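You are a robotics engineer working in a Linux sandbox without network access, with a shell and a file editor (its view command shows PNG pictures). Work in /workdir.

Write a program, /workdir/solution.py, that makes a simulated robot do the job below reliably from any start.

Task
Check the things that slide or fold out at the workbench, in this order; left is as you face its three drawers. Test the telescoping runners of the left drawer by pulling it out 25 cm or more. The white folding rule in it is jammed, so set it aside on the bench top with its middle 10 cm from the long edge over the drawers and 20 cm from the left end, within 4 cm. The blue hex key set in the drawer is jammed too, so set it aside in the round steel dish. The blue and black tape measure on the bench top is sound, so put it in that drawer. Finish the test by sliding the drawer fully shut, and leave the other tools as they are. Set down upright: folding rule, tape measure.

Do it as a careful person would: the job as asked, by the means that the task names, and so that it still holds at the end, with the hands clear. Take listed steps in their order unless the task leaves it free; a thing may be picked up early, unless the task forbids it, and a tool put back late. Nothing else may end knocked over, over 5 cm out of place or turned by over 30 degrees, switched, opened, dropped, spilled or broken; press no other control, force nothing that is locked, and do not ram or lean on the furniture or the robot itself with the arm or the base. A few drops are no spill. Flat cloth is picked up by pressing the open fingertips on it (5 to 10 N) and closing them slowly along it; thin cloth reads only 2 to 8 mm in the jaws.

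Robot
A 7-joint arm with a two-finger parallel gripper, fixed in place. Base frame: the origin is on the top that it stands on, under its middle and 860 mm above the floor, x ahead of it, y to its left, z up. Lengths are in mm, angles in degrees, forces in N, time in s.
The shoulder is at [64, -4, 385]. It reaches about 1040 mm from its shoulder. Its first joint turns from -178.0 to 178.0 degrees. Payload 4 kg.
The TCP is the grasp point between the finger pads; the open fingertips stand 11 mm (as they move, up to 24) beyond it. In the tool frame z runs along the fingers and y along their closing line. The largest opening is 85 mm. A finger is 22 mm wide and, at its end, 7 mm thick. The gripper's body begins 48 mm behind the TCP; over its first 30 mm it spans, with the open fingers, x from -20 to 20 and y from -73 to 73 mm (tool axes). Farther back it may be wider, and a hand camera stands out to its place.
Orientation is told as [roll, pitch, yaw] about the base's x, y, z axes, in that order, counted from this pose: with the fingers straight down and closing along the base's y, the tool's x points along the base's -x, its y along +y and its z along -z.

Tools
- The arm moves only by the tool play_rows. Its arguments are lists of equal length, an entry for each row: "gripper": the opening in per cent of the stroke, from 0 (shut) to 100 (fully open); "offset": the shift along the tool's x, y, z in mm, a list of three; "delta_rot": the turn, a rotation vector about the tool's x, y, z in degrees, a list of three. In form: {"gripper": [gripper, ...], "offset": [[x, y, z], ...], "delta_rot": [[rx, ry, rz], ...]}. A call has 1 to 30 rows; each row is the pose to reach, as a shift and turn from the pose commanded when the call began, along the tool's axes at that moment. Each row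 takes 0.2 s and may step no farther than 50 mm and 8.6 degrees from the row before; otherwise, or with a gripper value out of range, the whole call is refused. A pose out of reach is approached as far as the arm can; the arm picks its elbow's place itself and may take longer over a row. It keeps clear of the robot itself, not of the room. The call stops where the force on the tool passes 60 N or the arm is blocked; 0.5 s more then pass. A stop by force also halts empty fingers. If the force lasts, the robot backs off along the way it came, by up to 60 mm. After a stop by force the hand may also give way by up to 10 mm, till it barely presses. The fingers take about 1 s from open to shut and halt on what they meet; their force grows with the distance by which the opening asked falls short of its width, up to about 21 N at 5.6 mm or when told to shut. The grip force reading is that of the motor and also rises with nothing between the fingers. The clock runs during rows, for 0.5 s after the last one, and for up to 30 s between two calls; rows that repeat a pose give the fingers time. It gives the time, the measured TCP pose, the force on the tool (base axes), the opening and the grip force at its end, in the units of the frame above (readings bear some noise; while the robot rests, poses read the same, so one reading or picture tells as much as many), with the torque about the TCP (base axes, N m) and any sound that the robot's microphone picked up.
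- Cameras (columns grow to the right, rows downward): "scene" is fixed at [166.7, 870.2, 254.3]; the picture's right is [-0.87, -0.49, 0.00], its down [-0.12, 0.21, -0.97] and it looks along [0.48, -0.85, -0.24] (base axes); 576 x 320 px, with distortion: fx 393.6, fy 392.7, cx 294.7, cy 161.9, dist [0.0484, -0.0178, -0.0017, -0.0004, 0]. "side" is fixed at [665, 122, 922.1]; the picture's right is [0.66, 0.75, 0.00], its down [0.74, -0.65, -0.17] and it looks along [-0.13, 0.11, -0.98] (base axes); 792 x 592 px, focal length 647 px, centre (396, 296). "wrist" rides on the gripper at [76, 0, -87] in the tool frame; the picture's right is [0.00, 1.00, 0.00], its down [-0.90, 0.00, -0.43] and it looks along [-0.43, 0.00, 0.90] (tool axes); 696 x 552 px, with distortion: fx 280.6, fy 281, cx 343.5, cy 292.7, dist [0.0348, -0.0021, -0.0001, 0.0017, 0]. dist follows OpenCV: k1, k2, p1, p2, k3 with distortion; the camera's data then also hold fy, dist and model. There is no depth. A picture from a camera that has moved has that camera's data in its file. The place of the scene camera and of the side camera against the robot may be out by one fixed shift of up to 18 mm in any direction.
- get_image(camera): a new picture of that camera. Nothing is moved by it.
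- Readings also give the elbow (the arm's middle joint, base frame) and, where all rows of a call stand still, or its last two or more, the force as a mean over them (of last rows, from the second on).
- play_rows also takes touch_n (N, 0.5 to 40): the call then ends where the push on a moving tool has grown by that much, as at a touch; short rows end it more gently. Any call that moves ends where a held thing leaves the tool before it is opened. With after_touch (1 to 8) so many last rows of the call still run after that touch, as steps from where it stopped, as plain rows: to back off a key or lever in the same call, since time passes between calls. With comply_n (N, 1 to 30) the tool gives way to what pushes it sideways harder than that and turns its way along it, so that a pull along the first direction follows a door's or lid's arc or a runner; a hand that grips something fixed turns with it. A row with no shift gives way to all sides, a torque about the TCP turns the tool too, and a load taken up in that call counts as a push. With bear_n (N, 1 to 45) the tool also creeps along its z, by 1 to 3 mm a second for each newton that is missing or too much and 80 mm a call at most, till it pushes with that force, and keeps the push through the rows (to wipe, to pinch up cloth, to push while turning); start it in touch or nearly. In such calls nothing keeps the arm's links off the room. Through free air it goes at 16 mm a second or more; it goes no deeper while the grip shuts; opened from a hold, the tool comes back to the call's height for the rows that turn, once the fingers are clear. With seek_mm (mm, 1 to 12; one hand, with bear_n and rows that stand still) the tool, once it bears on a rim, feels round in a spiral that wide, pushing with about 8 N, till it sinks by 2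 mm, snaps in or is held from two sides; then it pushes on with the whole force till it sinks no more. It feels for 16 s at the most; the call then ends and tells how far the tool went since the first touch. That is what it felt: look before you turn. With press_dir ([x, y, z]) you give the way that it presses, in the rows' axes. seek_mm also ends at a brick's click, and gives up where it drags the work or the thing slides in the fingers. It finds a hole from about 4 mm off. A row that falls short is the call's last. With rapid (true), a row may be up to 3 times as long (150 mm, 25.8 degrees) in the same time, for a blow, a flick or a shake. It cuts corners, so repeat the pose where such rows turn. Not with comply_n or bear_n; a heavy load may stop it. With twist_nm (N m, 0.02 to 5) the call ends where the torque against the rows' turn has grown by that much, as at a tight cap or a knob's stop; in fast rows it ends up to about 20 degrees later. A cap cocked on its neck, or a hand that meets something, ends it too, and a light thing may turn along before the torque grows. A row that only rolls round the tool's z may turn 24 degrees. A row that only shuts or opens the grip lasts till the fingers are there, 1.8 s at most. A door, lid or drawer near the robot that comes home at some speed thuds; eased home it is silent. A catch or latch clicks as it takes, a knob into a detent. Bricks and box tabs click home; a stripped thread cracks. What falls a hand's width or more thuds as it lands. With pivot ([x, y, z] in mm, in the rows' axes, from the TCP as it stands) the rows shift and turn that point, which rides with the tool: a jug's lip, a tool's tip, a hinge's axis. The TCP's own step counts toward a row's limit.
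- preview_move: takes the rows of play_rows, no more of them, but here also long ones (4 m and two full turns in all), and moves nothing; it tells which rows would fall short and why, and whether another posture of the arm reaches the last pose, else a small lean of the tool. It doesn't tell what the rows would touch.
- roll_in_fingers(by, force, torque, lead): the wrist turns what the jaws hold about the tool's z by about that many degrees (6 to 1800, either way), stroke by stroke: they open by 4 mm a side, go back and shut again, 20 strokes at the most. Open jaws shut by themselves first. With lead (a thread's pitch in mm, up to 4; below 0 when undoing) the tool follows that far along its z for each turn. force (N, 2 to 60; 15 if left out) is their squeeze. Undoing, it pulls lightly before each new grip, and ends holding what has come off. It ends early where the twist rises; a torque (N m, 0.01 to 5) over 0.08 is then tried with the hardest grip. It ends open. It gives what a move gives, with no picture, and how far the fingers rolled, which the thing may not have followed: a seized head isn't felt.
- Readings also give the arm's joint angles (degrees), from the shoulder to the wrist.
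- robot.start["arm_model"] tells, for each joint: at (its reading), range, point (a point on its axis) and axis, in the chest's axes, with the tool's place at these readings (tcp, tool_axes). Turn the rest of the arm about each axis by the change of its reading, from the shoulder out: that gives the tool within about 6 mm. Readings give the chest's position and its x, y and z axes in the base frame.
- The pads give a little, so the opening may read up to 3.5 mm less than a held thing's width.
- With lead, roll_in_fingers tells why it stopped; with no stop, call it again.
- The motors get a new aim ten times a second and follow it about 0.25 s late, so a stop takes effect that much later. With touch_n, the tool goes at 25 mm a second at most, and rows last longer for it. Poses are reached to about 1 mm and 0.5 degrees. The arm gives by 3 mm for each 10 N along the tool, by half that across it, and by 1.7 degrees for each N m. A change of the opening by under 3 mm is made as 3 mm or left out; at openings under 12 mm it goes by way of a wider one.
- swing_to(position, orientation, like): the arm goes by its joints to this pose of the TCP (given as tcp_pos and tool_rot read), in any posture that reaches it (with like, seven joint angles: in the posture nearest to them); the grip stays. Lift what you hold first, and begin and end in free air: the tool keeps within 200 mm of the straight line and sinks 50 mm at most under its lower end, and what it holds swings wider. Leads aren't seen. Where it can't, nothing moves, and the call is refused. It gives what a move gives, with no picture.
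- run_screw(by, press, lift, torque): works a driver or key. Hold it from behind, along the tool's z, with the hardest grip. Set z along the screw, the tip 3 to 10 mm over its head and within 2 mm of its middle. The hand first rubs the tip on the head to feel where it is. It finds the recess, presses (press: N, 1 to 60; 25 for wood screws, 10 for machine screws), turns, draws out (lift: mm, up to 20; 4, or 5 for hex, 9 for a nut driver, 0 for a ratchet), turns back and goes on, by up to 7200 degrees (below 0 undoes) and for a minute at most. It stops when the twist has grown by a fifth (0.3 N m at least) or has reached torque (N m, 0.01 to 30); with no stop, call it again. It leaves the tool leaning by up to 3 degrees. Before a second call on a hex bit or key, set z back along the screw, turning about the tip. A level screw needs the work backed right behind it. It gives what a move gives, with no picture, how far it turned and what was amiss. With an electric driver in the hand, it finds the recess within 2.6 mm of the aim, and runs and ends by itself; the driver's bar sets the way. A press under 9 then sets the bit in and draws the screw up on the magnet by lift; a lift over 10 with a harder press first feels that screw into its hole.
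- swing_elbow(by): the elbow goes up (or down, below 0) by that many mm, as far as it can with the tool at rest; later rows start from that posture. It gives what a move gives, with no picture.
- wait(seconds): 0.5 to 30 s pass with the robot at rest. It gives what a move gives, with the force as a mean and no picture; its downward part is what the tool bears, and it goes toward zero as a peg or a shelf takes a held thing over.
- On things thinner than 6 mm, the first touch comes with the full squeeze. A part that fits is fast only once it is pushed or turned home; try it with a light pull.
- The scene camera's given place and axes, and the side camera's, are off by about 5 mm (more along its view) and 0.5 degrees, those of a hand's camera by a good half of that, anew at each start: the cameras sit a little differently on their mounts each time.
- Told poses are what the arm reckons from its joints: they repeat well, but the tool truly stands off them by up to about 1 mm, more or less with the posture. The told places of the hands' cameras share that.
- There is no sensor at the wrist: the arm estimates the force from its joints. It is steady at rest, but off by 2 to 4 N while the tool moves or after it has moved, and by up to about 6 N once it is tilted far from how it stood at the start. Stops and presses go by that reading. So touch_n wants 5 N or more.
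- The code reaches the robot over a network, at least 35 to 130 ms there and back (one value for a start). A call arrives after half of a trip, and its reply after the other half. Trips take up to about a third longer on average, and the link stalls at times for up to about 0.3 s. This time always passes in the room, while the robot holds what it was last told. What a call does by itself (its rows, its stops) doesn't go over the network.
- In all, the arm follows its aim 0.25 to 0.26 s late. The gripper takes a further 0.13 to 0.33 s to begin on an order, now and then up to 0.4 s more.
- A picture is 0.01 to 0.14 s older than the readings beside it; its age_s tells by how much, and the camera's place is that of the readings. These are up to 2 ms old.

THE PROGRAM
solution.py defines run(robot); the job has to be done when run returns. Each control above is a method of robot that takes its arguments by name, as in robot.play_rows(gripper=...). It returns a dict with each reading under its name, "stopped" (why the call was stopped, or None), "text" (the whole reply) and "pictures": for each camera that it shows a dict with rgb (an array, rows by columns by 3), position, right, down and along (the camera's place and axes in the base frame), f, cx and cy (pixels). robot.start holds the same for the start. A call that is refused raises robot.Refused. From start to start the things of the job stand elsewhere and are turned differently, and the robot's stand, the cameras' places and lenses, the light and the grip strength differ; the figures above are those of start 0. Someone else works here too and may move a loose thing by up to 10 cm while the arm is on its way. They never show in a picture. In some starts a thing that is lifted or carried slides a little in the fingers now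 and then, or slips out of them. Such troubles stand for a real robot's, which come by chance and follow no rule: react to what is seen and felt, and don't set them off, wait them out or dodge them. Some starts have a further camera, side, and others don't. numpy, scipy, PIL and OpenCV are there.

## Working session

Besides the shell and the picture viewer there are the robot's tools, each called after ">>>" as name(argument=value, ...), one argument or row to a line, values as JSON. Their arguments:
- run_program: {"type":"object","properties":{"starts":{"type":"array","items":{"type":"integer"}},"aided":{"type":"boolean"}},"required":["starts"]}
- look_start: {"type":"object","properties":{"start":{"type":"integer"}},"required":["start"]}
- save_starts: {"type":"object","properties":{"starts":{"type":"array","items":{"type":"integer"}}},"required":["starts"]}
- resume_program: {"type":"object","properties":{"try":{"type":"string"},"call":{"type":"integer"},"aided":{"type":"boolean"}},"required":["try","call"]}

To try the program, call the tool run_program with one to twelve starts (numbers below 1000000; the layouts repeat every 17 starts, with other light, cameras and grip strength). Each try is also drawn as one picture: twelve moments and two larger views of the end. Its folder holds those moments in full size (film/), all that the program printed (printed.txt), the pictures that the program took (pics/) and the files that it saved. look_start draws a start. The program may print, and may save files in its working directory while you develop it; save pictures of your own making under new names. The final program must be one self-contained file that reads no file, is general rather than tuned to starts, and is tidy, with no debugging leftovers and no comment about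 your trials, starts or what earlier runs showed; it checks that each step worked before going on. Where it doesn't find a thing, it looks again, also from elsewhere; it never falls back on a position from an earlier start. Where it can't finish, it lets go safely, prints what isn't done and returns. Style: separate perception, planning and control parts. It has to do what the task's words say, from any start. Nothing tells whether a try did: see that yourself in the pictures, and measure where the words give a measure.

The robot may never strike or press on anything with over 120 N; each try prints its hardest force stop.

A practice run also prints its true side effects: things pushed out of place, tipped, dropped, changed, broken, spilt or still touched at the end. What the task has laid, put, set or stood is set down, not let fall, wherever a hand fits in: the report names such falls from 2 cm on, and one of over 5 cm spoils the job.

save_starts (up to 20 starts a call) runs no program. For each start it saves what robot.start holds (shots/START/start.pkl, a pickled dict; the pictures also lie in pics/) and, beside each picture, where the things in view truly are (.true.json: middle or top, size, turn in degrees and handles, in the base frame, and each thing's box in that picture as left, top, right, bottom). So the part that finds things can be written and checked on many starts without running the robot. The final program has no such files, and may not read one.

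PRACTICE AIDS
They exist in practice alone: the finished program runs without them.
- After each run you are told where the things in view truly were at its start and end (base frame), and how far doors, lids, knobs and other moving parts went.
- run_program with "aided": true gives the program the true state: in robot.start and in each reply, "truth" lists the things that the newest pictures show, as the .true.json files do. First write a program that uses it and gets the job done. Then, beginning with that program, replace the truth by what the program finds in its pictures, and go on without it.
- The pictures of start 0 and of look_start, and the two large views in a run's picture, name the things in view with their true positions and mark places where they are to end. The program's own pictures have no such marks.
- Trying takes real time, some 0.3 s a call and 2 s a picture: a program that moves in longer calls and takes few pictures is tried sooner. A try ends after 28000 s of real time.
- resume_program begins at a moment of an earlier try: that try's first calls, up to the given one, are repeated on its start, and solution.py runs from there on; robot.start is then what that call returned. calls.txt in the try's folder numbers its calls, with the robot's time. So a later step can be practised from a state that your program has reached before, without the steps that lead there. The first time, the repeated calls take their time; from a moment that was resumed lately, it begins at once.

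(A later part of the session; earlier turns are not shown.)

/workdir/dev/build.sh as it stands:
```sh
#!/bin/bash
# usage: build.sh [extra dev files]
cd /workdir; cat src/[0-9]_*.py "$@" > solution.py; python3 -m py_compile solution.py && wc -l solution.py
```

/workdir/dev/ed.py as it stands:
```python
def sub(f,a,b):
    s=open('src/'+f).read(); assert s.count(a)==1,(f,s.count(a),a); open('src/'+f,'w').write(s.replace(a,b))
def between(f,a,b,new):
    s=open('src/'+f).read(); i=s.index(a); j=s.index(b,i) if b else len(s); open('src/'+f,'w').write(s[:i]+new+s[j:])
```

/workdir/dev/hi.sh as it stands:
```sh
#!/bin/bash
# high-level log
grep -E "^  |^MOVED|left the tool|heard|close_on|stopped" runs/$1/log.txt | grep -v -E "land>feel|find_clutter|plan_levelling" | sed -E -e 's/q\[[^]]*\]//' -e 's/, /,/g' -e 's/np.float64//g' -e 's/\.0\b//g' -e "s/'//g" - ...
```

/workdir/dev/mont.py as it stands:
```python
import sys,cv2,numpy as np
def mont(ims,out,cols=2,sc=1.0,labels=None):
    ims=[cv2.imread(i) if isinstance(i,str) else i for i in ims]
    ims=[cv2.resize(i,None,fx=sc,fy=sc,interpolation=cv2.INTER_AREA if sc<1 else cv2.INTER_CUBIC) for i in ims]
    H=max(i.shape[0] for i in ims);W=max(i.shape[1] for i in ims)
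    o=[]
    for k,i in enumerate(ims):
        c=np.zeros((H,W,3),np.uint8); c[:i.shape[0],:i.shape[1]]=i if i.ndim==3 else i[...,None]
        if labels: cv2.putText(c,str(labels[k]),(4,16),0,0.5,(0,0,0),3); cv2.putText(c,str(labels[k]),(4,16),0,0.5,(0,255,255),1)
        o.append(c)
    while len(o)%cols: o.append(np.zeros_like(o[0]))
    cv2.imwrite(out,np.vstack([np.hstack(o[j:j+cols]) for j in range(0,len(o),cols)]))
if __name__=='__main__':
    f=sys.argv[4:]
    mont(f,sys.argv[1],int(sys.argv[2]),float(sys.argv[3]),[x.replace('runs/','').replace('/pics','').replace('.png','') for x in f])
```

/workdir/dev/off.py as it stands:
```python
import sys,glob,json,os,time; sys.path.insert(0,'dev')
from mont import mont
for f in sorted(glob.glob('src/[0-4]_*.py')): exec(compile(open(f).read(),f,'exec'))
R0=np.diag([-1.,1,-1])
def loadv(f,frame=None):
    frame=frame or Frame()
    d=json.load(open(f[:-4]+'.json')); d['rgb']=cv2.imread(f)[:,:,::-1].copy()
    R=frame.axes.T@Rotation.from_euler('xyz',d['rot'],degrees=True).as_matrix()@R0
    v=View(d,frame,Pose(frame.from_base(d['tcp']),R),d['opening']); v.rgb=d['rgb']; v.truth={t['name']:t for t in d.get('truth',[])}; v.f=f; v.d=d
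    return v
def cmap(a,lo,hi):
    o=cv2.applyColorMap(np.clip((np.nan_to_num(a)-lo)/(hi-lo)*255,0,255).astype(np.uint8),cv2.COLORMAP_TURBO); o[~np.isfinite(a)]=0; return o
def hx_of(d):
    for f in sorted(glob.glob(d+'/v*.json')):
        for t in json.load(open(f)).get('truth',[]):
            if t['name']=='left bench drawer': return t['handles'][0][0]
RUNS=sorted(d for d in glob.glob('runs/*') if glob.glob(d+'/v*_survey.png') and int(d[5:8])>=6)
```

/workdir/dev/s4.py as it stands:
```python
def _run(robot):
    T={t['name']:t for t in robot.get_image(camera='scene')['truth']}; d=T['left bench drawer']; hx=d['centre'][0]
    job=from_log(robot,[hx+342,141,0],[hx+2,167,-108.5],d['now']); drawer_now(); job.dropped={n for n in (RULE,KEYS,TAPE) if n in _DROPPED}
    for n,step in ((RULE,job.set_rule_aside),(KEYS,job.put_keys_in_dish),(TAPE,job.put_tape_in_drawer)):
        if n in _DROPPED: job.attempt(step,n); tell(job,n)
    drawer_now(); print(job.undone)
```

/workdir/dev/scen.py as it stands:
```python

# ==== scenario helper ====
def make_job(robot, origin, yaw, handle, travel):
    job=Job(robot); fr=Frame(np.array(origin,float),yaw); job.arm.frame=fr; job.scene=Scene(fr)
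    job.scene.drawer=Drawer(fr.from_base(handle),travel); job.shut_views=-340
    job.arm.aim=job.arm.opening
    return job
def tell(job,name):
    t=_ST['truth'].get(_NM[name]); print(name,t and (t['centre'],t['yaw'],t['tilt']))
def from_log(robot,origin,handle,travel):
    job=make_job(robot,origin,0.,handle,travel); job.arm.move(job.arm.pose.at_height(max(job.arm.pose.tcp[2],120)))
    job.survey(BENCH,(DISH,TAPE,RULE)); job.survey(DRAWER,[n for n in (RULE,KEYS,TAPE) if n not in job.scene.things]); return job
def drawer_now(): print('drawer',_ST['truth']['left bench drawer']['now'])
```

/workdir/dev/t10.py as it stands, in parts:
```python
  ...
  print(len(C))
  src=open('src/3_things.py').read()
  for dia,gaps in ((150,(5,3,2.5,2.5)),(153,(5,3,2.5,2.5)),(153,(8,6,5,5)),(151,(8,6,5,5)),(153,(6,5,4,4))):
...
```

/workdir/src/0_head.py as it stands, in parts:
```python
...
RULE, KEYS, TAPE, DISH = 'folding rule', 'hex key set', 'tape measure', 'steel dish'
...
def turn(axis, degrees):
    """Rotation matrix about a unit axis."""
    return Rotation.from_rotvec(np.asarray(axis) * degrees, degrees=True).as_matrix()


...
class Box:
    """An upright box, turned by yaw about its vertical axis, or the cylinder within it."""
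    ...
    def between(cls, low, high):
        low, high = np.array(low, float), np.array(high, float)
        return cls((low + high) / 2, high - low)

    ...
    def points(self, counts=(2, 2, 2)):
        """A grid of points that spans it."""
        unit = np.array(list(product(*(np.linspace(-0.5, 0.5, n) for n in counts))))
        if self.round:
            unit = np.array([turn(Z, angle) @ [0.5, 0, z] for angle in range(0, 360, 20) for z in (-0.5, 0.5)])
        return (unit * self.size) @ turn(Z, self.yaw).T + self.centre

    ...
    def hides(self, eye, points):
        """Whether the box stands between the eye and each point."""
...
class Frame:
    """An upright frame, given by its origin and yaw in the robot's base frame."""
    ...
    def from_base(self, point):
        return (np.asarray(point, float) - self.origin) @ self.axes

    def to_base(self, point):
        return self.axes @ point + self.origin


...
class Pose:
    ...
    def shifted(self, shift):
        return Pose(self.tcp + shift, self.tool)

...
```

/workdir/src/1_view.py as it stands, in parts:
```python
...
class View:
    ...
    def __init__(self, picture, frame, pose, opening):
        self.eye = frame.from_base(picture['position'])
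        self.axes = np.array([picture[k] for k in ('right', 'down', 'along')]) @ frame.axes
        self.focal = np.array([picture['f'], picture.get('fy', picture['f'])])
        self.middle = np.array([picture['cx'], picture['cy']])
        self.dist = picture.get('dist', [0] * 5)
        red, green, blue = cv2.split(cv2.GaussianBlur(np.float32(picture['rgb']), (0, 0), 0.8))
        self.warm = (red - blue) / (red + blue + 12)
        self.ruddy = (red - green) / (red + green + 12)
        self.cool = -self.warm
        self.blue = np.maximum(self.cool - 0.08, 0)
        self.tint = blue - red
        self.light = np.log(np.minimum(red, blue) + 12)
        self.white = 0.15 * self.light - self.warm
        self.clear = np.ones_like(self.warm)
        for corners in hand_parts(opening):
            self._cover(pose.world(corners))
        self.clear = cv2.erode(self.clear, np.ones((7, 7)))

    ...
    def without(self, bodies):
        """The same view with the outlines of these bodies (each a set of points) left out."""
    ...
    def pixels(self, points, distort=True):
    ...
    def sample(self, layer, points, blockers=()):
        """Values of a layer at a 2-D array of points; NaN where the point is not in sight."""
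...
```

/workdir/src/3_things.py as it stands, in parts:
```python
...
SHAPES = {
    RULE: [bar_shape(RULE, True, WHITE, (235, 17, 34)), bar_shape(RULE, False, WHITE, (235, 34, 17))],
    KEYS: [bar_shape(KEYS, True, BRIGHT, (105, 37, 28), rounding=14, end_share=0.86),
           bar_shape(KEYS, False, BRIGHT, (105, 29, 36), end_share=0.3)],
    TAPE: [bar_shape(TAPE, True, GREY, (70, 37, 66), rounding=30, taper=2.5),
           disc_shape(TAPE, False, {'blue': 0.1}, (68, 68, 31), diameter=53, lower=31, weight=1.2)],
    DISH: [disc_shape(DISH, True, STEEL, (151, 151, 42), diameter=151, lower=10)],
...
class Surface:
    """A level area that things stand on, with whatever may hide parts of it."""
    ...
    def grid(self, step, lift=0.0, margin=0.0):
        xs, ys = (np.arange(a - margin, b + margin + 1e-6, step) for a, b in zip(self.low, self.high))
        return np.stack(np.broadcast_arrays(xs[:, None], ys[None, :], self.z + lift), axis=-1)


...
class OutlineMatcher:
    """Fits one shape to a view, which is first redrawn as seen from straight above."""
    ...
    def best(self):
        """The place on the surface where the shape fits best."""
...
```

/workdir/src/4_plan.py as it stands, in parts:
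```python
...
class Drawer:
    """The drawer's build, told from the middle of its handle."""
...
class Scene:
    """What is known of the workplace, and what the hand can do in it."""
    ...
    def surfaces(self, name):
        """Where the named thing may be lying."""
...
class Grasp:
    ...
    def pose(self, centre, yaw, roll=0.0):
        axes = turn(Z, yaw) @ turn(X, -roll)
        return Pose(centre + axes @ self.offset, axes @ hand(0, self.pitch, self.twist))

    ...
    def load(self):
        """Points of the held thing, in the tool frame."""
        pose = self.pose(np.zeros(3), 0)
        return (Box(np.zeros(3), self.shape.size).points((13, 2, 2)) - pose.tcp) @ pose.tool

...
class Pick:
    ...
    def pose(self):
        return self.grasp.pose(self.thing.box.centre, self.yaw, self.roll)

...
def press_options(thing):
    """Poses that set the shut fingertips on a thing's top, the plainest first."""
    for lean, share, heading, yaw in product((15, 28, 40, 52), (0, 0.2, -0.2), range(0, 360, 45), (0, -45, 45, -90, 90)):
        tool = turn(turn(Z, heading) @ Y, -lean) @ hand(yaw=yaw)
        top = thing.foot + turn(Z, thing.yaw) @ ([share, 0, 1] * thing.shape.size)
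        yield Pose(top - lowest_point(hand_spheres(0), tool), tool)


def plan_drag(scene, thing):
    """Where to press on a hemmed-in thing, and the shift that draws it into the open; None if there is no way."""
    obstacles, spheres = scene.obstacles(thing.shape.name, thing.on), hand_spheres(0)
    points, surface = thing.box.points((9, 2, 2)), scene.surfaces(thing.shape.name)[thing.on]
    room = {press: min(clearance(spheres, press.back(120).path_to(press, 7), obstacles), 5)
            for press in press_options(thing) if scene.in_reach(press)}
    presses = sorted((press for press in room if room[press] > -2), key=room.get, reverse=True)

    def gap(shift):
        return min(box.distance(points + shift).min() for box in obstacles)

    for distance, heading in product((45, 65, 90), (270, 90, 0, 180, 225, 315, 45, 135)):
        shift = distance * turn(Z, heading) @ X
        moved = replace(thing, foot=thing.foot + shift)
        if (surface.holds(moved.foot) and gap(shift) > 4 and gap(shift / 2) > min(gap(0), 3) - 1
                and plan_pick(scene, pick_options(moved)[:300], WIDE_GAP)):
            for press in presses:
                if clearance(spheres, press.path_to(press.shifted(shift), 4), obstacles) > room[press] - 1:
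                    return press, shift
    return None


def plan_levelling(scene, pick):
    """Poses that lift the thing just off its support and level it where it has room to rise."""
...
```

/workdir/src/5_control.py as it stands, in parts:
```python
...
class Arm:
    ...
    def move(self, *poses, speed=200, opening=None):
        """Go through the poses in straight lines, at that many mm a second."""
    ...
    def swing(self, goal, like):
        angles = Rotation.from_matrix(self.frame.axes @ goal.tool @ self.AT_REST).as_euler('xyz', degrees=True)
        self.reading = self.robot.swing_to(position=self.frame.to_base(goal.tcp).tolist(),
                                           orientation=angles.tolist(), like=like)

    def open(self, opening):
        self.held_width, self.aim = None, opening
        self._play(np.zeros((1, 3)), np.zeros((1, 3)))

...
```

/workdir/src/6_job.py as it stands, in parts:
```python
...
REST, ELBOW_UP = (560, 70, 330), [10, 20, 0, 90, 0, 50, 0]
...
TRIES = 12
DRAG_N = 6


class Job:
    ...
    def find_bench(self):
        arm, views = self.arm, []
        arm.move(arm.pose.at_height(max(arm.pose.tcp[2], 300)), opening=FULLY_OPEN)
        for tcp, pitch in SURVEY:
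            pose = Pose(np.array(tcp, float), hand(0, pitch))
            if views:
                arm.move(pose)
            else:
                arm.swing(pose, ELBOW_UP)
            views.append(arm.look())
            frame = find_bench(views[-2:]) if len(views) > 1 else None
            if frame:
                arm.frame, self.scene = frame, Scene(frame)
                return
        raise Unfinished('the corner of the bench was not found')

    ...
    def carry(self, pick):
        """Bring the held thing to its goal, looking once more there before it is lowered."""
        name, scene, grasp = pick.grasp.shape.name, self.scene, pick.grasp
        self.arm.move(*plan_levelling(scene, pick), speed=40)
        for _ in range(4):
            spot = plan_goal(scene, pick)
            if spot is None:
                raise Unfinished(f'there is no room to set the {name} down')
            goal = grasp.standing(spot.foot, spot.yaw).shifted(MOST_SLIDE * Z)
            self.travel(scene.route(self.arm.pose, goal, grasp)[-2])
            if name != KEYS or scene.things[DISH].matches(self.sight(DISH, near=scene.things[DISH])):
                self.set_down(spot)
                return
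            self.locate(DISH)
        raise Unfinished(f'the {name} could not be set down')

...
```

>>> resume_program(
  try="018_start21",
  call=124,
  aided=true,
)

```text
start 21: the program ran to its end; ended at 308 s after 72 calls; force stops 0; side effects: none; picture: runs/032_start21/film.png
truly, at the start (base frame, mm): left bench drawer middle [630.0, -66.0, -130.0], slid to 0.0 (shut 0.0, open 330.0); steel parts dish middle [520.0, 0.0, 21.0], turned 180.0 degrees; tape measure middle [680.0, -80.0, 33.0], turned 180.0 degrees; marking pencil middle [481.0, -300.0, 4.0], turned 176.0 degrees; drill chuck middle [519.0, -442.0, 165.0], turned to 0.0 degrees (shut 0.0, open 360.0); drill direction switch middle [617.0, -424.0, 140.0], slid to 0.0 (shut 0.0, open 8.0); short perch rail middle [260.0, -185.0, 19.0], turned -179.0 degrees; drill trigger middle [588.0, -432.0, 121.0], slid to -0.0 (shut 0.0, open 8.0); cordless drill middle [604.0, -430.0, 96.0], turned -172.0 degrees; perch foot with nails middle [760.0, -280.0, 34.0], turned -90.0 degrees; sanding block middle [270.0, -335.0, 15.0], turned 174.0 degrees
truly, at the end (base frame, mm): left bench drawer middle [630.0, 229.0, -130.0], slid to 295.7 (shut 0.0, open 330.0); folding rule middle [768.0, 38.0, 17.0], turned -180.0 degrees; hex key set middle [518.0, -1.0, 28.0], turned -180.0 degrees; steel parts dish middle [520.0, 0.0, 21.0], turned 180.0 degrees; tape measure middle [541.0, 257.0, -128.0], turned 90.0 degrees; left drawer of the workbench top [630.0, 240.0, -161.0], turned 180.0 degrees; pliers middle [719.0, 223.0, -153.0], turned 180.0 degrees
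truly, parts that move: left bench drawer slides from 0 (shut) to 330 (open) mm: 0 at the start, 0 to 295.7 on the way, 295.7 at the end; drill chuck turns from 0 (shut) to 360 (open) degrees: 0 at the start, 0 to 0 on the way, 0 at the end; drill direction switch slides from 0 (shut) to 8 (open) mm: 0 at the start, 0 to 0 on the way, 0 at the end; drill trigger slides from 0 (shut) to 8 (open) mm: -0 at the start, -0 to -0 on the way, -0 at the end; right nail slides from 0 (shut) to 24 (open) mm: 0 at the start, 0 to 0 on the way, 0 at the end; left nail slides from 0 (shut) to 24 (open) mm: 0 at the start, 0 to 0 on the way, 0 at the end; middle bench drawer slides from 0 (shut) to 330 (open) mm: 0 at the start, 0 to 0 on the way, 0 at the end
drawer 295.7
tape measure ([541.0, 257.0, -128.0], 90.0, 1)
drawer 295.7
{}
slips 0 pics 12 []
```

```bash
cd /workdir && python3 - <<'E'
import sys; sys.path.insert(0,'dev')
from ed import *
sub('4_plan.py',"""    for distance, heading in product((45, 65, 90), (270, 90, 0, 180, 225, 315, 45, 135)):
""","""    for distance, askew, heading in product((45, 65, 90, 120), (0, 25, -25, 45), (270, 90, 0, 180)):
""")
sub('4_plan.py',"shift = distance * turn(Z, heading) @ X","shift = distance * turn(Z, heading + askew) @ X")
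sub('4_plan.py',"""    for lean, share, heading, yaw in product((15, 28, 40, 52), (0, 0.2, -0.2), range(0, 360, 45), (0, -45, 45, -90, 90)):
""","""    leans, yaws = (15, 28, 40, 52), (0, -45, 45, -90, 90)
    for lean, share, heading, yaw in product(leans, (0, 0.2, -0.2), range(0, 360, 45), yaws):
""")
E
dev/hi.sh 032_start21 | cut -c1-200 | tail -n +5 | head -30; echo; grep -nE "PIC|tape measure" runs/027_start54/log.txt | sed -e 's/np.float64//g' | grep -B1 "tape measure" | tail -60 | cut -c1-170
```

```text
  tape measure on drawer up=True [594,129,-128] yaw -25 score 0.71 true ([586,120,-145],145,90) ERR 12
  tape measure on drawer up=False [589,115,-145] yaw 0 score 1.16 true ([586,120,-145],145,90) ERR 6
  tape measure on drawer up=False [589,115,-145] yaw 0 score 1.16 true ([586,120,-145],145,90) ERR 6
  tape_yaw -124.95880510317056
  plan_pick None
  plan_drag ([-0,-0.64,-0.77],[0,0.8,-0.6],[-64,64,0])
  tape measure on drawer up=True [533,192,-128] yaw -40 score 0.86 true ([526,181,-145],145,90) ERR 13
  tape measure on drawer up=False [528,178,-145] yaw 0 score 1.16 true ([526,181,-145],145,90) ERR 4
  tape_yaw -33.962673825022534
  plan_pick {gap: (4,),roll: 0,yaw: 56,pitch: -20,off: [0,0,10],op: 85}
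  tape measure on drawer up=False [529,182,-145] yaw 0 score 0.93 true ([526,181,-145],145,90) ERR 3
248 close_on>open [528.3,177.8,-134.6] [0,-19.8,-123.8] F[0.6,-1.6,0] op 71.5   
  plan_goal ([-600,-46,0],(-90))
  tape measure on bench up=False [375,94,16] yaw 0 score 0.95 true ([372,94,16],-2,90) ERR 3
  tape_yaw 178.3217975862998
  plan_pick {gap: (4,),roll: -90,yaw: 178,pitch: -25,off: [0,9,3],op: 85}
284.6 close_on>open [375.5,98.1,24.6] [0,64.8,88.3] F[2.1,-2.2,1.4] op 72   
  plan_goal ([-432,117,-160],np.int64(-90))
  tape measure on drawer up=True [543,258,-128] yaw -89 score 0.86 true ([541,257,-128],90,1) ERR 2

760:PIC v141 e_in_drawer>bring>locate>sight>look>look
761:  find_thing tape measure NONE true ([436.0, 95.0, 16.0], 180.0, 90) [0.8s]
764:PIC v142 e_in_drawer>bring>locate>sight>look>look
765:  find_thing tape measure NONE true ([436.0, 95.0, 16.0], 180.0, 90) [0.8s]
768:PIC v143 e_in_drawer>bring>locate>sight>look>look
769:  find_thing tape measure NONE true ([436.0, 95.0, 16.0], 180.0, 90) [0.9s]
773:PIC v144 e_in_drawer>bring>locate>sight>look>look
774:  find_thing tape measure on bench up=True [439.0, 73.0, 33.0] yaw 2 score 0.75 true ([436.0, 95.0, 16.0], 180.0, 90) ERR 22 [0.9s]
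777:PIC v145 wer>bring>locate>inspect>sight>look>look
778:  find_thing tape measure on bench up=True [442.0, 80.0, 33.0] yaw -4 score 0.63 true ([436.0, 95.0, 16.0], 180.0, 90) ERR 16 [0.1s]
785:PIC v146 ape_in_drawer>bring>take>sight>look>look
786:  find_thing tape measure on bench up=True [440.0, 82.0, 33.0] yaw -4 score 0.60 true ([436.0, 95.0, 16.0], 180.0, 90) ERR 14 [0.1s]
792:PIC v147 wer>bring>locate>inspect>sight>look>look
793:  find_thing tape measure on bench up=True [443.0, 80.0, 33.0] yaw -6 score 0.62 true ([438.0, 93.0, 16.0], 179.0, 90) ERR 14 [0.1s]
800:PIC v148 ape_in_drawer>bring>take>sight>look>look
801:  find_thing tape measure on bench up=True [439.0, 89.0, 33.0] yaw 74 score 0.70 true ([438.0, 93.0, 16.0], 179.0, 90) ERR 5 [0.1s]
805:PIC v149 wer>bring>locate>inspect>sight>look>look
806:  find_thing tape measure on bench up=True [442.0, 82.0, 33.0] yaw -8 score 0.63 true ([438.0, 93.0, 16.0], 179.0, 90) ERR 12 [0.1s]
808:PIC v150 wer>bring>locate>inspect>sight>look>look
809:  find_thing tape measure on bench up=True [439.0, 92.0, 33.0] yaw 83 score 0.62 true ([438.0, 93.0, 16.0], 179.0, 90) ERR 2 [0.1s]
816:PIC v151 ape_in_drawer>bring>take>sight>look>look
817:  find_thing tape measure on bench up=False [438.0, 93.0, 16.0] yaw 0 score 0.77 true ([438.0, 93.0, 16.0], 179.0, 90) ERR 0 [0.1s]
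821:PIC v152 wer>bring>locate>inspect>sight>look>look
822:  find_thing tape measure on bench up=True [442.0, 83.0, 33.0] yaw -6 score 0.63 true ([438.0, 93.0, 16.0], 179.0, 90) ERR 11 [0.1s]
824:PIC v153 wer>bring>locate>inspect>sight>look>look
825:  find_thing tape measure NONE true ([438.0, 93.0, 16.0], 179.0, 90) [0.1s]
828:PIC v154 e_in_drawer>bring>locate>sight>look>look
829:  find_thing tape measure on bench up=True [454.0, 74.0, 33.0] yaw -40 score 0.61 true ([438.0, 93.0, 16.0], 179.0, 90) ERR 25 [0.8s]
832:PIC v155 wer>bring>locate>inspect>sight>look>look
833:  find_thing tape measure on bench up=True [433.0, 91.0, 33.0] yaw 75 score 0.62 true ([438.0, 93.0, 16.0], 179.0, 90) ERR 5 [0.1s]
840:PIC v156 ape_in_drawer>bring>take>sight>look>look
841:  find_thing tape measure on bench up=False [440.0, 92.0, 16.0] yaw 0 score 0.79 true ([438.0, 93.0, 16.0], 179.0, 90) ERR 2 [0.1s]
845:PIC v157 wer>bring>locate>inspect>sight>look>look
846:  find_thing tape measure NONE true ([438.0, 93.0, 16.0], 179.0, 90) [0.1s]
849:PIC v158 e_in_drawer>bring>locate>sight>look>look
850:  find_thing tape measure NONE true ([438.0, 93.0, 16.0], 179.0, 90) [0.8s]
853:PIC v159 e_in_drawer>bring>locate>sight>look>look
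854:  find_thing tape measure NONE true ([438.0, 93.0, 16.0], 179.0, 90) [0.8s]
857:PIC v160 e_in_drawer>bring>locate>sight>look>look
858:  find_thing tape measure NONE true ([438.0, 93.0, 16.0], 179.0, 90) [0.8s]
863:PIC v161 e_in_drawer>bring>locate>sight>look>look
864:  find_thing tape measure on bench up=True [440.0, 72.0, 33.0] yaw 2 score 0.75 true ([438.0, 93.0, 16.0], 179.0, 90) ERR 22 [0.7s]
867:PIC v162 wer>bring>locate>inspect>sight>look>look
868:  find_thing tape measure on bench up=True [440.0, 90.0, 33.0] yaw 75 score 0.63 true ([438.0, 93.0, 16.0], 179.0, 90) ERR 4 [0.1s]
875:PIC v163 ape_in_drawer>bring>take>sight>look>look
876:  find_thing tape measure on bench up=False [439.0, 93.0, 16.0] yaw 0 score 0.83 true ([438.0, 93.0, 16.0], 179.0, 90) ERR 1 [0.1s]
880:PIC v164 wer>bring>locate>inspect>sight>look>look
881:  find_thing tape measure NONE true ([438.0, 93.0, 16.0], 179.0, 90) [0.1s]
884:PIC v165 e_in_drawer>bring>locate>sight>look>look
885:  find_thing tape measure on bench up=True [451.0, 74.0, 33.0] yaw -39 score 0.62 true ([438.0, 93.0, 16.0], 179.0, 90) ERR 23 [0.8s]
888:PIC v166 wer>bring>locate>inspect>sight>look>look
889:  find_thing tape measure on bench up=True [439.0, 79.0, 33.0] yaw -2 score 0.64 true ([438.0, 93.0, 16.0], 179.0, 90) ERR 14 [0.1s]
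895:PIC v167 ape_in_drawer>bring>take>sight>look>look
896:  find_thing tape measure on bench up=True [440.0, 79.0, 33.0] yaw -6 score 0.62 true ([438.0, 93.0, 16.0], 179.0, 90) ERR 14 [0.1s]
902:PIC v168 wer>bring>locate>inspect>sight>look>look
903:  find_thing tape measure on bench up=True [439.0, 90.0, 33.0] yaw 81 score 0.63 true ([439.0, 93.0, 16.0], 179.0, 90) ERR 3 [0.1s]
905:PIC v169 wer>bring>locate>inspect>sight>look>look
906:  find_thing tape measure on bench up=True [439.0, 92.0, 33.0] yaw 84 score 0.61 true ([439.0, 93.0, 16.0], 179.0, 90) ERR 1 [0.1s]
913:PIC v170 ape_in_drawer>bring>take>sight>look>look
914:  find_thing tape measure on bench up=False [440.0, 93.0, 16.0] yaw 0 score 0.77 true ([439.0, 93.0, 16.0], 179.0, 90) ERR 1 [0.1s]
```

```bash
cd /workdir && cat > dev/t21.py <<'E'
exec(open('dev/off.py').read())
ims=[]
for n in (141,144,145,153,157,151):
    v=loadv(f'runs/027_start54/v{n}.png'); c=np.array(v.truth['tape measure']['centre']); u,w=v.pixels(c+[0,0,15]).astype(int)
    pad=cv2.copyMakeBorder(v.rgb[:,:,::-1],80,80,80,80,0); im=cv2.resize(pad[w+10:w+150,u+10:u+150],None,fx=2,fy=2,interpolation=cv2.INTER_CUBIC)
    b=cv2.copyMakeBorder(cmap(v.cool,-0.3,0.4),80,80,80,80,0); ims.append(np.vstack([im,cv2.resize(b[w+10:w+150,u+10:u+150],None,fx=2,fy=2)]))
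cv2.imwrite('view/a.png',np.hstack(ims))
E
python3 dev/t21.py
```

```text
(no output)
```

View /workdir/view/a.png

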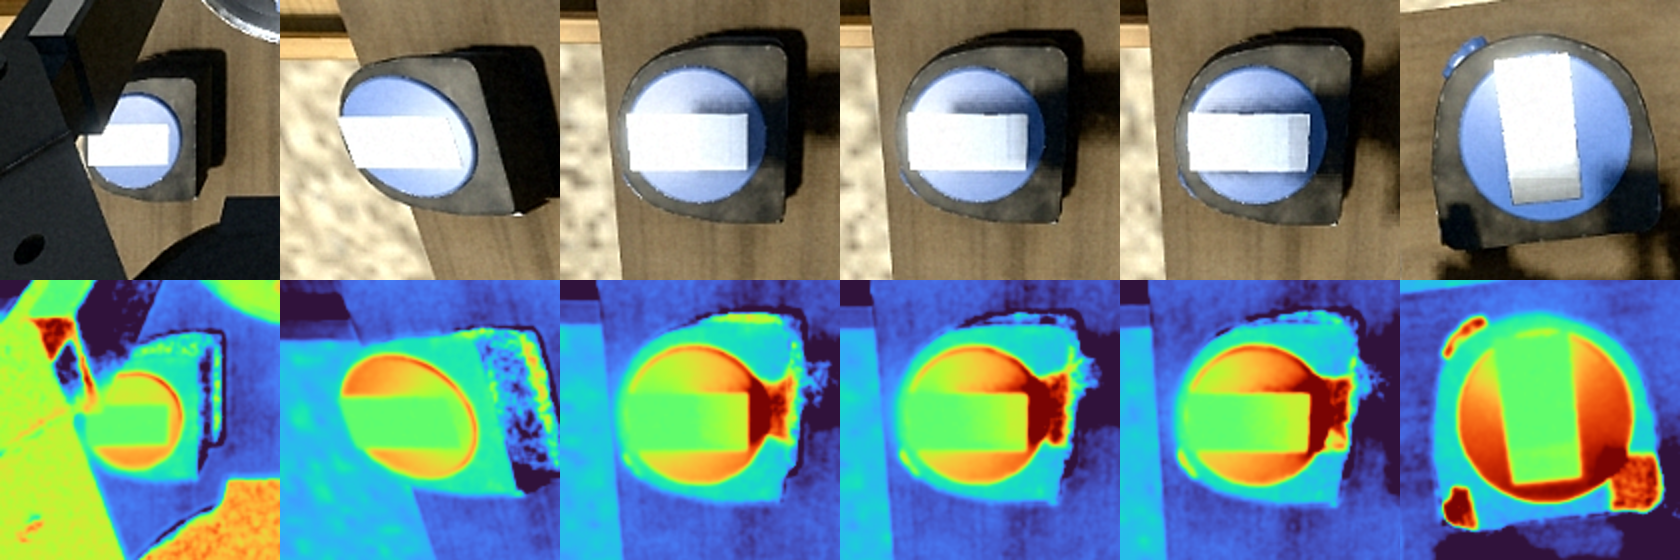

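```bash
cd /workdir && cat > dev/t22.py <<'E'
exec(open('dev/off.py').read())
import pickle
items=[]
for f in sorted(glob.glob('runs/*/v*.json')):
    if int(f[5:8])<12: continue
    d=json.load(open(f)); t={t['name']:t for t in d.get('truth',[])}.get('tape measure')
    if not t or d.get('opening',0)<50 and 'tape' not in d.get('who',''): pass
    if not t: continue
    c=np.array(t['centre']); flat=t['tilt']>80 and (abs(c[2]-16)<3 or abs(c[2]+145)<3); up=t['tilt']<5 and (abs(c[2]-33)<3 or abs(c[2]+128)<3)
    if not(flat or up): continue
    eye=np.array(d['position']); r=c-eye; a=np.array(d['along'])
    if r@a/np.linalg.norm(r)<0.8 or np.linalg.norm(r)>480: continue
    items.append((f[:-5]+'.png',c,flat))
print(len(items),sum(i[2] for i in items))
keep=[];cnt={}
for f,c,flat in items:
    k=(f[5:17],flat,tuple((c/30).round())); cnt[k]=cnt.get(k,0)+1
    if cnt[k]>(6 if flat else 1): continue
    v=loadv(f); P=c+np.array([[x,y,15] for x in(-25,0,25) for y in(-25,0,25)],float)
    if np.isfinite(v.sample(v.cool,P[None])).mean()<0.95: continue
    if c[2]<-100 and (Box.between((-900,-600,-46),(1100,140,0)).hides(v.eye,P)).any(): continue
    keep.append((f,c,flat))
print(len(keep),sum(i[2] for i in keep)); pickle.dump(keep,open('dev/tapes.pkl','wb'))
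E
python3 dev/t22.py
cat > dev/t23.py <<'E'
exec(open('dev/off.py').read())
import pickle
keep=pickle.load(open('dev/tapes.pkl','rb'))
def layers(v):
    r,g,b=cv2.split(cv2.GaussianBlur(np.float32(v.rgb),(0,0),0.8))
    v.c60=np.maximum((b-r)/(r+b+60)-0.03,0); v.c120=np.maximum((b-r)/(r+b+120)-0.02,0)
    v.mix=np.maximum(v.cool+0.1*np.log((b+12)/100),0); v.mix2=np.maximum(v.cool+0.2*np.log((b+12)/80),0);v.mix3=np.maximum(v.cool+0.15*np.log((b+12)/100)-0.03,0)
V={'blue':{'blue':0.1},'c60':{'c60':0.08},'c120':{'c120':0.06},'mix':{'mix':0.1},'mix2':{'mix2':0.12},'mix3':{'mix3':0.1}}
res={k:[] for k in V}; ups=[]
for f,c,flat in keep:
    v=loadv(f); layers(v); z=0 if c[2]>0 else -160.5
    s=Surface('x',c[:2]-[70,70],c[:2]+[70,70],z,(Box.between((-900,-600,-46),(1100,140,0)),) if z<0 else ())
    ups.append(OutlineMatcher(v,SHAPES[TAPE][0],s).best().score)
    for k,cu in V.items():
        t=OutlineMatcher(v,replace(SHAPES[TAPE][1],cues=cu),s).best(); res[k].append((t.score,np.linalg.norm(t.foot[:2]-c[:2])))
fl=np.array([i[2] for i in keep]); ups=np.array(ups)
print('upright shape on flat',np.percentile(ups[fl],[0,10,50,90,100]).round(2),'on upright',np.percentile(ups[~fl],[0,10,50,90,100]).round(2))
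for k in V:
    a=np.array(res[k]); print(k,'flat',np.percentile(a[fl,0],[0,5,10,50]).round(2),'err',np.percentile(a[fl,1],[50,95,100]).round(0),'lose',((a[:,0]<np.maximum(ups,.6))&fl).sum(),'| upright',np.percentile(a[~fl,0],[50,90,100]).round(2),'wins',((a[:,0]>ups)&~fl).sum())
pickle.dump((res,ups),open('dev/t23.pkl','wb'))
E
time python3 dev/t23.py
```

```text
495 259
148 95
upright shape on flat [0.46 0.54 0.65 0.81 0.86] on upright [0.7  0.74 0.88 0.96 0.97]
blue flat [0.48 0.57 0.65 0.95] err [3. 6. 8.] lose 9 | upright [0.38 0.57 0.75] wins 0
c60 flat [0.51 0.58 0.75 1.12] err [4. 6. 8.] lose 6 | upright [0.44 0.6  0.75] wins 0
c120 flat [0.51 0.57 0.78 1.15] err [4. 6. 8.] lose 7 | upright [0.45 0.61 0.74] wins 0
mix flat [0.5  0.61 0.73 1.12] err [4. 6. 8.] lose 8 | upright [0.5  0.65 0.78] wins 0
mix2 flat [0.56 0.68 0.88 1.16] err [4. 6. 8.] lose 4 | upright [0.55 0.68 0.77] wins 0
mix3 flat [0.64 0.78 0.93 1.15] err [4. 6. 8.] lose 0 | upright [0.48 0.64 0.74] wins 0
real	0m42.018s
user	0m41.775s
sys	0m0.127s
```

```bash
cd /workdir && python3 - <<'E'
s=open('dev/t23.py').read()
i=s.index("    v.c60="); j=s.index("res={")
s=s[:i]+"""    for g,o in GO: setattr(v,f'm{g}_{o}',np.maximum(v.cool+g*np.log((b+12)/100)-o,0))
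GO=list(product((0.1,0.15,0.2),(0.03,0.07,0.12)))
V={f'm{g}_{o}':{f'm{g}_{o}':0.1} for g,o in GO}
"""+s[j:]
open('dev/t24.py','w').write(s)
E
python3 dev/t24.py
```

```text
upright shape on flat [0.46 0.54 0.65 0.81 0.86] on upright [0.7  0.74 0.88 0.96 0.97]
m0.1_0.03 flat [0.6  0.67 0.82 1.11] err [4. 6. 8.] lose 3 | upright [0.47 0.61 0.76] wins 0
m0.1_0.07 flat [0.68 0.78 0.85 1.12] err [4. 6. 8.] lose 0 | upright [0.42 0.6  0.71] wins 0
m0.1_0.12 flat [0.75 0.82 0.86 1.12] err [4. 6. 8.] lose 0 | upright [0.36 0.55 0.64] wins 0
m0.15_0.03 flat [0.64 0.78 0.93 1.15] err [4. 6. 8.] lose 0 | upright [0.48 0.64 0.74] wins 0
m0.15_0.07 flat [0.8  0.88 1.   1.16] err [4. 6. 8.] lose 0 | upright [0.42 0.61 0.7 ] wins 0
m0.15_0.12 flat [0.9  0.94 0.98 1.16] err [4. 6. 8.] lose 0 | upright [0.37 0.56 0.66] wins 0
m0.2_0.03 flat [0.66 0.86 1.   1.17] err [4. 6. 8.] lose 0 | upright [0.49 0.64 0.73] wins 0
m0.2_0.07 flat [0.85 0.96 1.06 1.17] err [4. 6. 8.] lose 0 | upright [0.44 0.63 0.71] wins 0
m0.2_0.12 flat [0.97 1.03 1.06 1.18] err [4. 6. 8.] lose 0 | upright [0.38 0.57 0.67] wins 0
```

```bash
cd /workdir && python3 - <<'E'
import sys; sys.path.insert(0,'dev')
from ed import *
sub('1_view.py',"""        self.tint = blue - red
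""","""        self.azure = np.maximum(self.cool + 0.18 * np.log((blue + 12) / 200), 0)
        self.tint = blue - red
""")
sub('3_things.py',"{'blue': 0.1}","{'azure': 0.1}")
E
cat > dev/t25.py <<'E'
exec(open('dev/off.py').read())
import random
random.seed(1); fs=[f for f in sorted(glob.glob('runs/02[0-9]*/v*.json')+glob.glob('runs/01[2-9]*/v*.json'))]; random.shuffle(fs); out=[]
for f in fs[:220]:
    v=loadv(f[:-5]+'.png'); T=v.truth
    if 'left bench drawer' not in T: continue
    hx=T['left bench drawer']['centre'][0]; fr=Frame(np.array([hx+340.,140,0]),0.); v=loadv(f[:-5]+'.png',fr)
    sc=Scene(fr); sc.drawer=Drawer(fr.from_base([hx,167,-108.5]),T['left bench drawer']['now'])
    if 'tape measure' in T: v=v.without([Box(fr.from_base(T['tape measure']['centre']),np.array([85.,85,75])).points()])
    for s in sc.surfaces(TAPE).values():
        if v.eye[2]>s.z+90 and np.isfinite(v.sample(v.cool,s.grid(10),s.blockers)).any():
            r=[OutlineMatcher(v,replace(SHAPES[TAPE][1],cues=c),s).best() for c in ({'blue':0.1},{'azure':0.1})]
            out.append((r[1].score,r[0].score,f,fr.to_base(r[1].foot).round()))
a=np.array([o[:2] for o in out]); print(len(a),np.percentile(a,[50,90,99,100],axis=0).round(2).T)
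for o in sorted(out,key=lambda o:-o[0])[:6]: print(round(o[0],2),round(o[1],2),o[2],o[3])
E
python3 dev/t25.py
```

```text
334 [[0.   0.56 0.7  0.8 ]
 [0.   0.57 0.71 0.74]]
0.8 0.7 runs/027_start35/v36.json [ 607.  408. -160.]
0.74 0.6 runs/018_start21/v51.json [550.  13.   0.]
0.73 0.72 runs/018_start32/v29.json [488.  -3.   0.]
0.72 0.55 runs/018_start21/v32.json [548.  14.   0.]
0.66 0.74 runs/018_start28/v29.json [552.  39.   0.]
0.66 0.57 runs/018_start25/v15.json [ 529.  312. -160.]
```

```bash
cd /workdir && python3 - <<'E'
import sys; sys.path.insert(0,'dev')
from ed import *
sub('3_things.py',"weight=1.2)","weight=1.1)")
E
sed -n 190,200p runs/027_start48/calls.txt | cut -c1-160; grep -n -A28 "INJECT tape" runs/027_start48/log.txt | sed -E -e 's/q\[[^]]*\]//' -e 's/np.float64//g' | cut -c1-190
```

```text
190 284.1 s play_rows
191 288.4 s play_rows
192 290.0 s play_rows
193 291.2 s play_rows
194 291.9 s play_rows
195 293.6 s play_rows
196 295.3 s play_rows
197 296.9 s play_rows
198 297.9 s play_rows
199 299.6 s play_rows
200 299.7 s get_image
261:  INJECT tape measure f=1 tilt 33
262-296.9 put_tape_in_drawer>bring>open [506.6, 279.8, 131.4] [0.7, 15.2, -178.6] F[-0.5, -1.3, 0.7] op 41.9   
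263-297.9 ring>locate>travel>follow>_inj_move>move [450.4, 278.7, 131.7] [-0.4, 25.0, -180.0] F[-0.3, -0.7, -0.6] op 41.9   
264-299.6 ring>locate>travel>follow>_inj_move>move [448.8, 279.3, 29.7] [0.3, 25.0, -179.7] F[0.5, -0.4, -0.3] op 84.8   
265-PIC v35 e_in_drawer>bring>locate>sight>look>look
266-  find_thing tape measure on drawer up=True [543.0, 308.0, -126.0] yaw 38 score 0.75 true ([544.0, 308.0, -128.0], -141.0, 1) ERR 1 [0.8s]
267-301.5 ate>inspect>travel>follow>_inj_move>move [485.7, 308.3, 29.9] [0.4, 24.9, -179.7] F[0.4, -0.9, -0.5] op 84.8   
268-302.3 ate>inspect>travel>follow>_inj_move>move [486.0, 309.0, -9.7] [-0.2, 24.8, -179.4] F[-0.1, -1.0, 0.6] op 84.8   
269-PIC v36 wer>bring>locate>inspect>sight>look>look
270-  find_thing tape measure on drawer up=True [543.0, 308.0, -126.0] yaw 39 score 0.92 true ([544.0, 308.0, -128.0], -141.0, 1) ERR 1 [0.2s]
271-  plan_pick None [0.0s]
272-  plan_pick {'roll': 0, 'yaw': 39, 'pitch': 15, 'off': [0.0, 0.0, 9.0], 'op': (65.0)} [0.0s]
273-303.5 >bring>take>travel>follow>_inj_move>move [485.6, 308.7, 18.7] [-0.3, 24.9, -179.4] F[-0.6, -0.3, -0.9] op 84.8   
274-305.6 >bring>take>travel>follow>_inj_move>move [515.3, 285.0, 18.2] [0.1, 15.3, -140.4] F[0.5, -0.5, 0.3] op 84.8   
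275-306.9 >bring>take>travel>follow>_inj_move>move [514.4, 285.1, 18.1] [-0.1, 14.8, -140.4] F[0.7, -0.4, 0.5] op 64.8   
276-308.4 tape_in_drawer>bring>take>_inj_move>move [530.9, 298.8, -59.0] [0.0, 15.1, -140.5] F[1.3, -0.4, -0.1] op 64.8   
277-PIC v37 ape_in_drawer>bring>take>sight>look>look
278-  find_thing tape measure on drawer up=True [546.0, 309.0, -126.0] yaw 40 score 0.92 true ([544.0, 308.0, -128.0], -141.0, 1) ERR 2 [0.2s]
279-311.7 put_tape_in_drawer>bring>take>feel [543.1, 307.5, -117.7] [0.0, 15.1, -140.5] F[1.1, 0.4, 1.1] op 64.8   
280-313.5 _tape_in_drawer>bring>take>close_on>open [542.7, 307.5, -118.0] [0.0, 15.1, -140.5] F[0.8, 0.6, 1.2] op 32.0   
281-  plan_levelling [[-373.0, 173.0, -111.0], [-373.0, 173.0, -109.0]] [0.0s]
282-314.3 ape_in_drawer>bring>carry>_inj_move>move [542.7, 308.5, -111.8] [0.0, 15.0, -140.5] F[-0.1, 0.8, -3.3] op 32.0   
283-315.1 ape_in_drawer>bring>carry>_inj_move>move [543.4, 308.5, -108.2] [0.0, 15.0, -140.0] F[0.8, -0.2, -3.6] op 32.0   
284-  plan_goal ([-409.0, 145.0, -159.0], (0.0)) [0.8s]
285-316.8 bring>carry>travel>follow>_inj_move>move [543.5, 307.7, -87.2] [0.0, 15.0, -140.0] F[0.4, 0.1, -2.5] op 32.0   
286-318.6 bring>carry>travel>follow>_inj_move>move [507.4, 279.9, -86.8] [0.0, 15.0, -179.7] F[1.2, 0.3, -3.0] op 32.0   
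287-322.0 in_drawer>bring>carry>set_down>land>feel [507.3, 279.5, -117.9] [0.1, 14.9, 180.0] F[-0.6, -0.7, -1.6] op 32.0  stopped in row 14: the force on the tool changed by as much as was a
288-323.1 in_drawer>bring>carry>set_down>land>feel [507.2, 279.3, -117.9] [0.1, 14.9, 180.0] F[-0.1, -0.6, -1.6] op 32.0  stopped in row 3: the force on the tool changed by as much as was as
289-324.5 _drawer>bring>carry>set_down>let_go>open [507.0, 280.2, -117.7] [0.1, 14.8, -179.5] F[0.4, -0.6, 0.0] op 65.2   
```

```bash
cd /workdir && python3 - <<'E'
import sys; sys.path.insert(0,'dev')
from ed import *
sub('6_job.py',"""        self.arm.move(*plan_levelling(scene, pick), speed=40)
""","""        self.arm.move(*plan_levelling(scene, pick), speed=40)
        if name in self.dropped:
            self.arm.move(self.arm.pose.shifted(CLEAR_LIFT * Z), speed=110)
""")
sub('6_job.py',"DRAG_N = 6\n","DRAG_N, CLEAR_LIFT = 6, 120\n")
E
echo "_DROPPED=(TAPE,)" > dev/cfg2.py; dev/build.sh dev/hooks.py dev/scen.py dev/s4.py dev/cfg2.py
```

```text
1435 solution.py
```

>>> resume_program(
  try="027_start48",
  call=197,
  aided=true,
)

```text
start 48: the program ran to its end; ended at 345 s after 30 calls; force stops 0; side effects: tape was dropped, not set down; tape measure was let fall 24 cm into its place; picture: runs/033_start48/film.png
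truly, at the start (base frame, mm): left bench drawer middle [580.0, -66.0, -130.0], slid to 0.0 (shut 0.0, open 330.0); steel parts dish middle [470.0, 0.0, 21.0], turned 180.0 degrees; tape measure middle [630.0, -80.0, 33.0], turned 180.0 degrees
truly, at the end (base frame, mm): left bench drawer middle [580.0, 231.0, -130.0], slid to 297.0 (shut 0.0, open 330.0); folding rule middle [721.0, 35.0, 17.0], turned -180.0 degrees; steel parts dish middle [470.0, 0.0, 21.0], turned 180.0 degrees; tape measure middle [512.0, 279.0, -128.0], turned -180.0 degrees; left drawer of the workbench top [580.0, 242.0, -161.0], turned 180.0 degrees; pliers middle [669.0, 224.0, -153.0], turned 180.0 degrees
truly, parts that move: left bench drawer slides from 0 (shut) to 330 (open) mm: 0 at the start, 0 to 297 on the way, 297 at the end; drill chuck turns from 0 (shut) to 360 (open) degrees: 0 at the start, 0 to 0 on the way, 0 at the end; drill trigger slides from 0 (shut) to 8 (open) mm: -0 at the start, -0 to -0 on the way, -0 at the end; middle bench drawer slides from 0 (shut) to 330 (open) mm: 0 at the start, 0 to 0 on the way, 0 at the end; right nail slides from 0 (shut) to 24 (open) mm: 0 at the start, 0 to 0 on the way, 0 at the end; left nail slides from 0 (shut) to 24 (open) mm: 0 at the start, 0 to 0 on the way, 0 at the end
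drawer 297.0
tape measure ([512.0, 279.0, -128.0], -180.0, 1)
drawer 297.0
{}
slips 0 pics 5 []
```

```bash
cd /workdir && python3 - <<'E'
import sys; sys.path.insert(0,'dev')
from ed import *
sub('6_job.py',"""        if name in self.dropped:
            self.arm.move(self.arm.pose.shifted(CLEAR_LIFT * Z), speed=110)
""","")
sub('6_job.py',"DRAG_N, CLEAR_LIFT = 6, 120\n","DRAG_N = 6\n")
sub('6_job.py',"""            if views:
                arm.move(pose)
            else:
                arm.swing(pose, ELBOW_UP)
""","""            if not views:
                with suppress(arm.robot.Refused):
                    arm.swing(pose, ELBOW_UP)
            arm.move(pose)
""")
E
dev/build.sh dev/hooks.py; cat dev/sum.py
```

```text
1413 solution.py
import sys,glob,re
for d in sorted(glob.glob(f'runs/{sys.argv[1]}_*'),key=lambda s:int(s.split('start')[1])):
    try: L=open(d+'/log.txt').read().split('\n')
    except: print(d,'no log'); continue
    sc={}
    for l in L:
        m=re.search(r'find_thing (\w+).* score ([\d.]+).*ERR (\d+)',l)
        if m: a=sc.setdefault(m[1],[2,0]); a[0]=min(a[0],float(m[2])); a[1]=max(a[1],int(m[3]))
    rolls=[re.search(r"'roll': (-?\d+)",l)[1] for l in L if 'plan_pick {' in l]
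    print(d[5:],' '.join(f'{k[:4]} {v[0]:.2f}/{v[1]}' for k,v in sc.items()),'rolls',','.join(rolls),'THUD' if any('slide_drawer' in l and 'heard' in l for l in L) else '')
    for i,l in enumerate(L):
        nxt=next((x for x in L[i:] if 'find_thing' in x and 'steel' not in x),'')
        tr=nxt[nxt.find('true'):][:50].replace('.0','')
        if 'NONE' in l or 'print_contrast' in l or 'tape_yaw' in l or 'plan_goal None' in l or (l.startswith('MOVED') and 'take>' in ''.join(L[i:i+2])): print('    ',l.strip().replace('.0,',',')[:110])
        elif 'SHORT' in l: print('     SHORT',' '.join(l.split(' ')[:8])[-90:])
        elif 'INJECT' in l: print('    ',l.strip(),'->',tr)
        elif 'left the tool' in l: print('     SLIP',' '.join(l.split(' ')[:5])[-70:],'->',tr)
        elif re.match(r'\d',l) and 'force on the tool changed' not in l and 'heard' not in l and not re.search(r'q\[.*\]\s*$',l): print('     STOP',l[:60],l[l.rfind('] ',0,-3):][:120])
```

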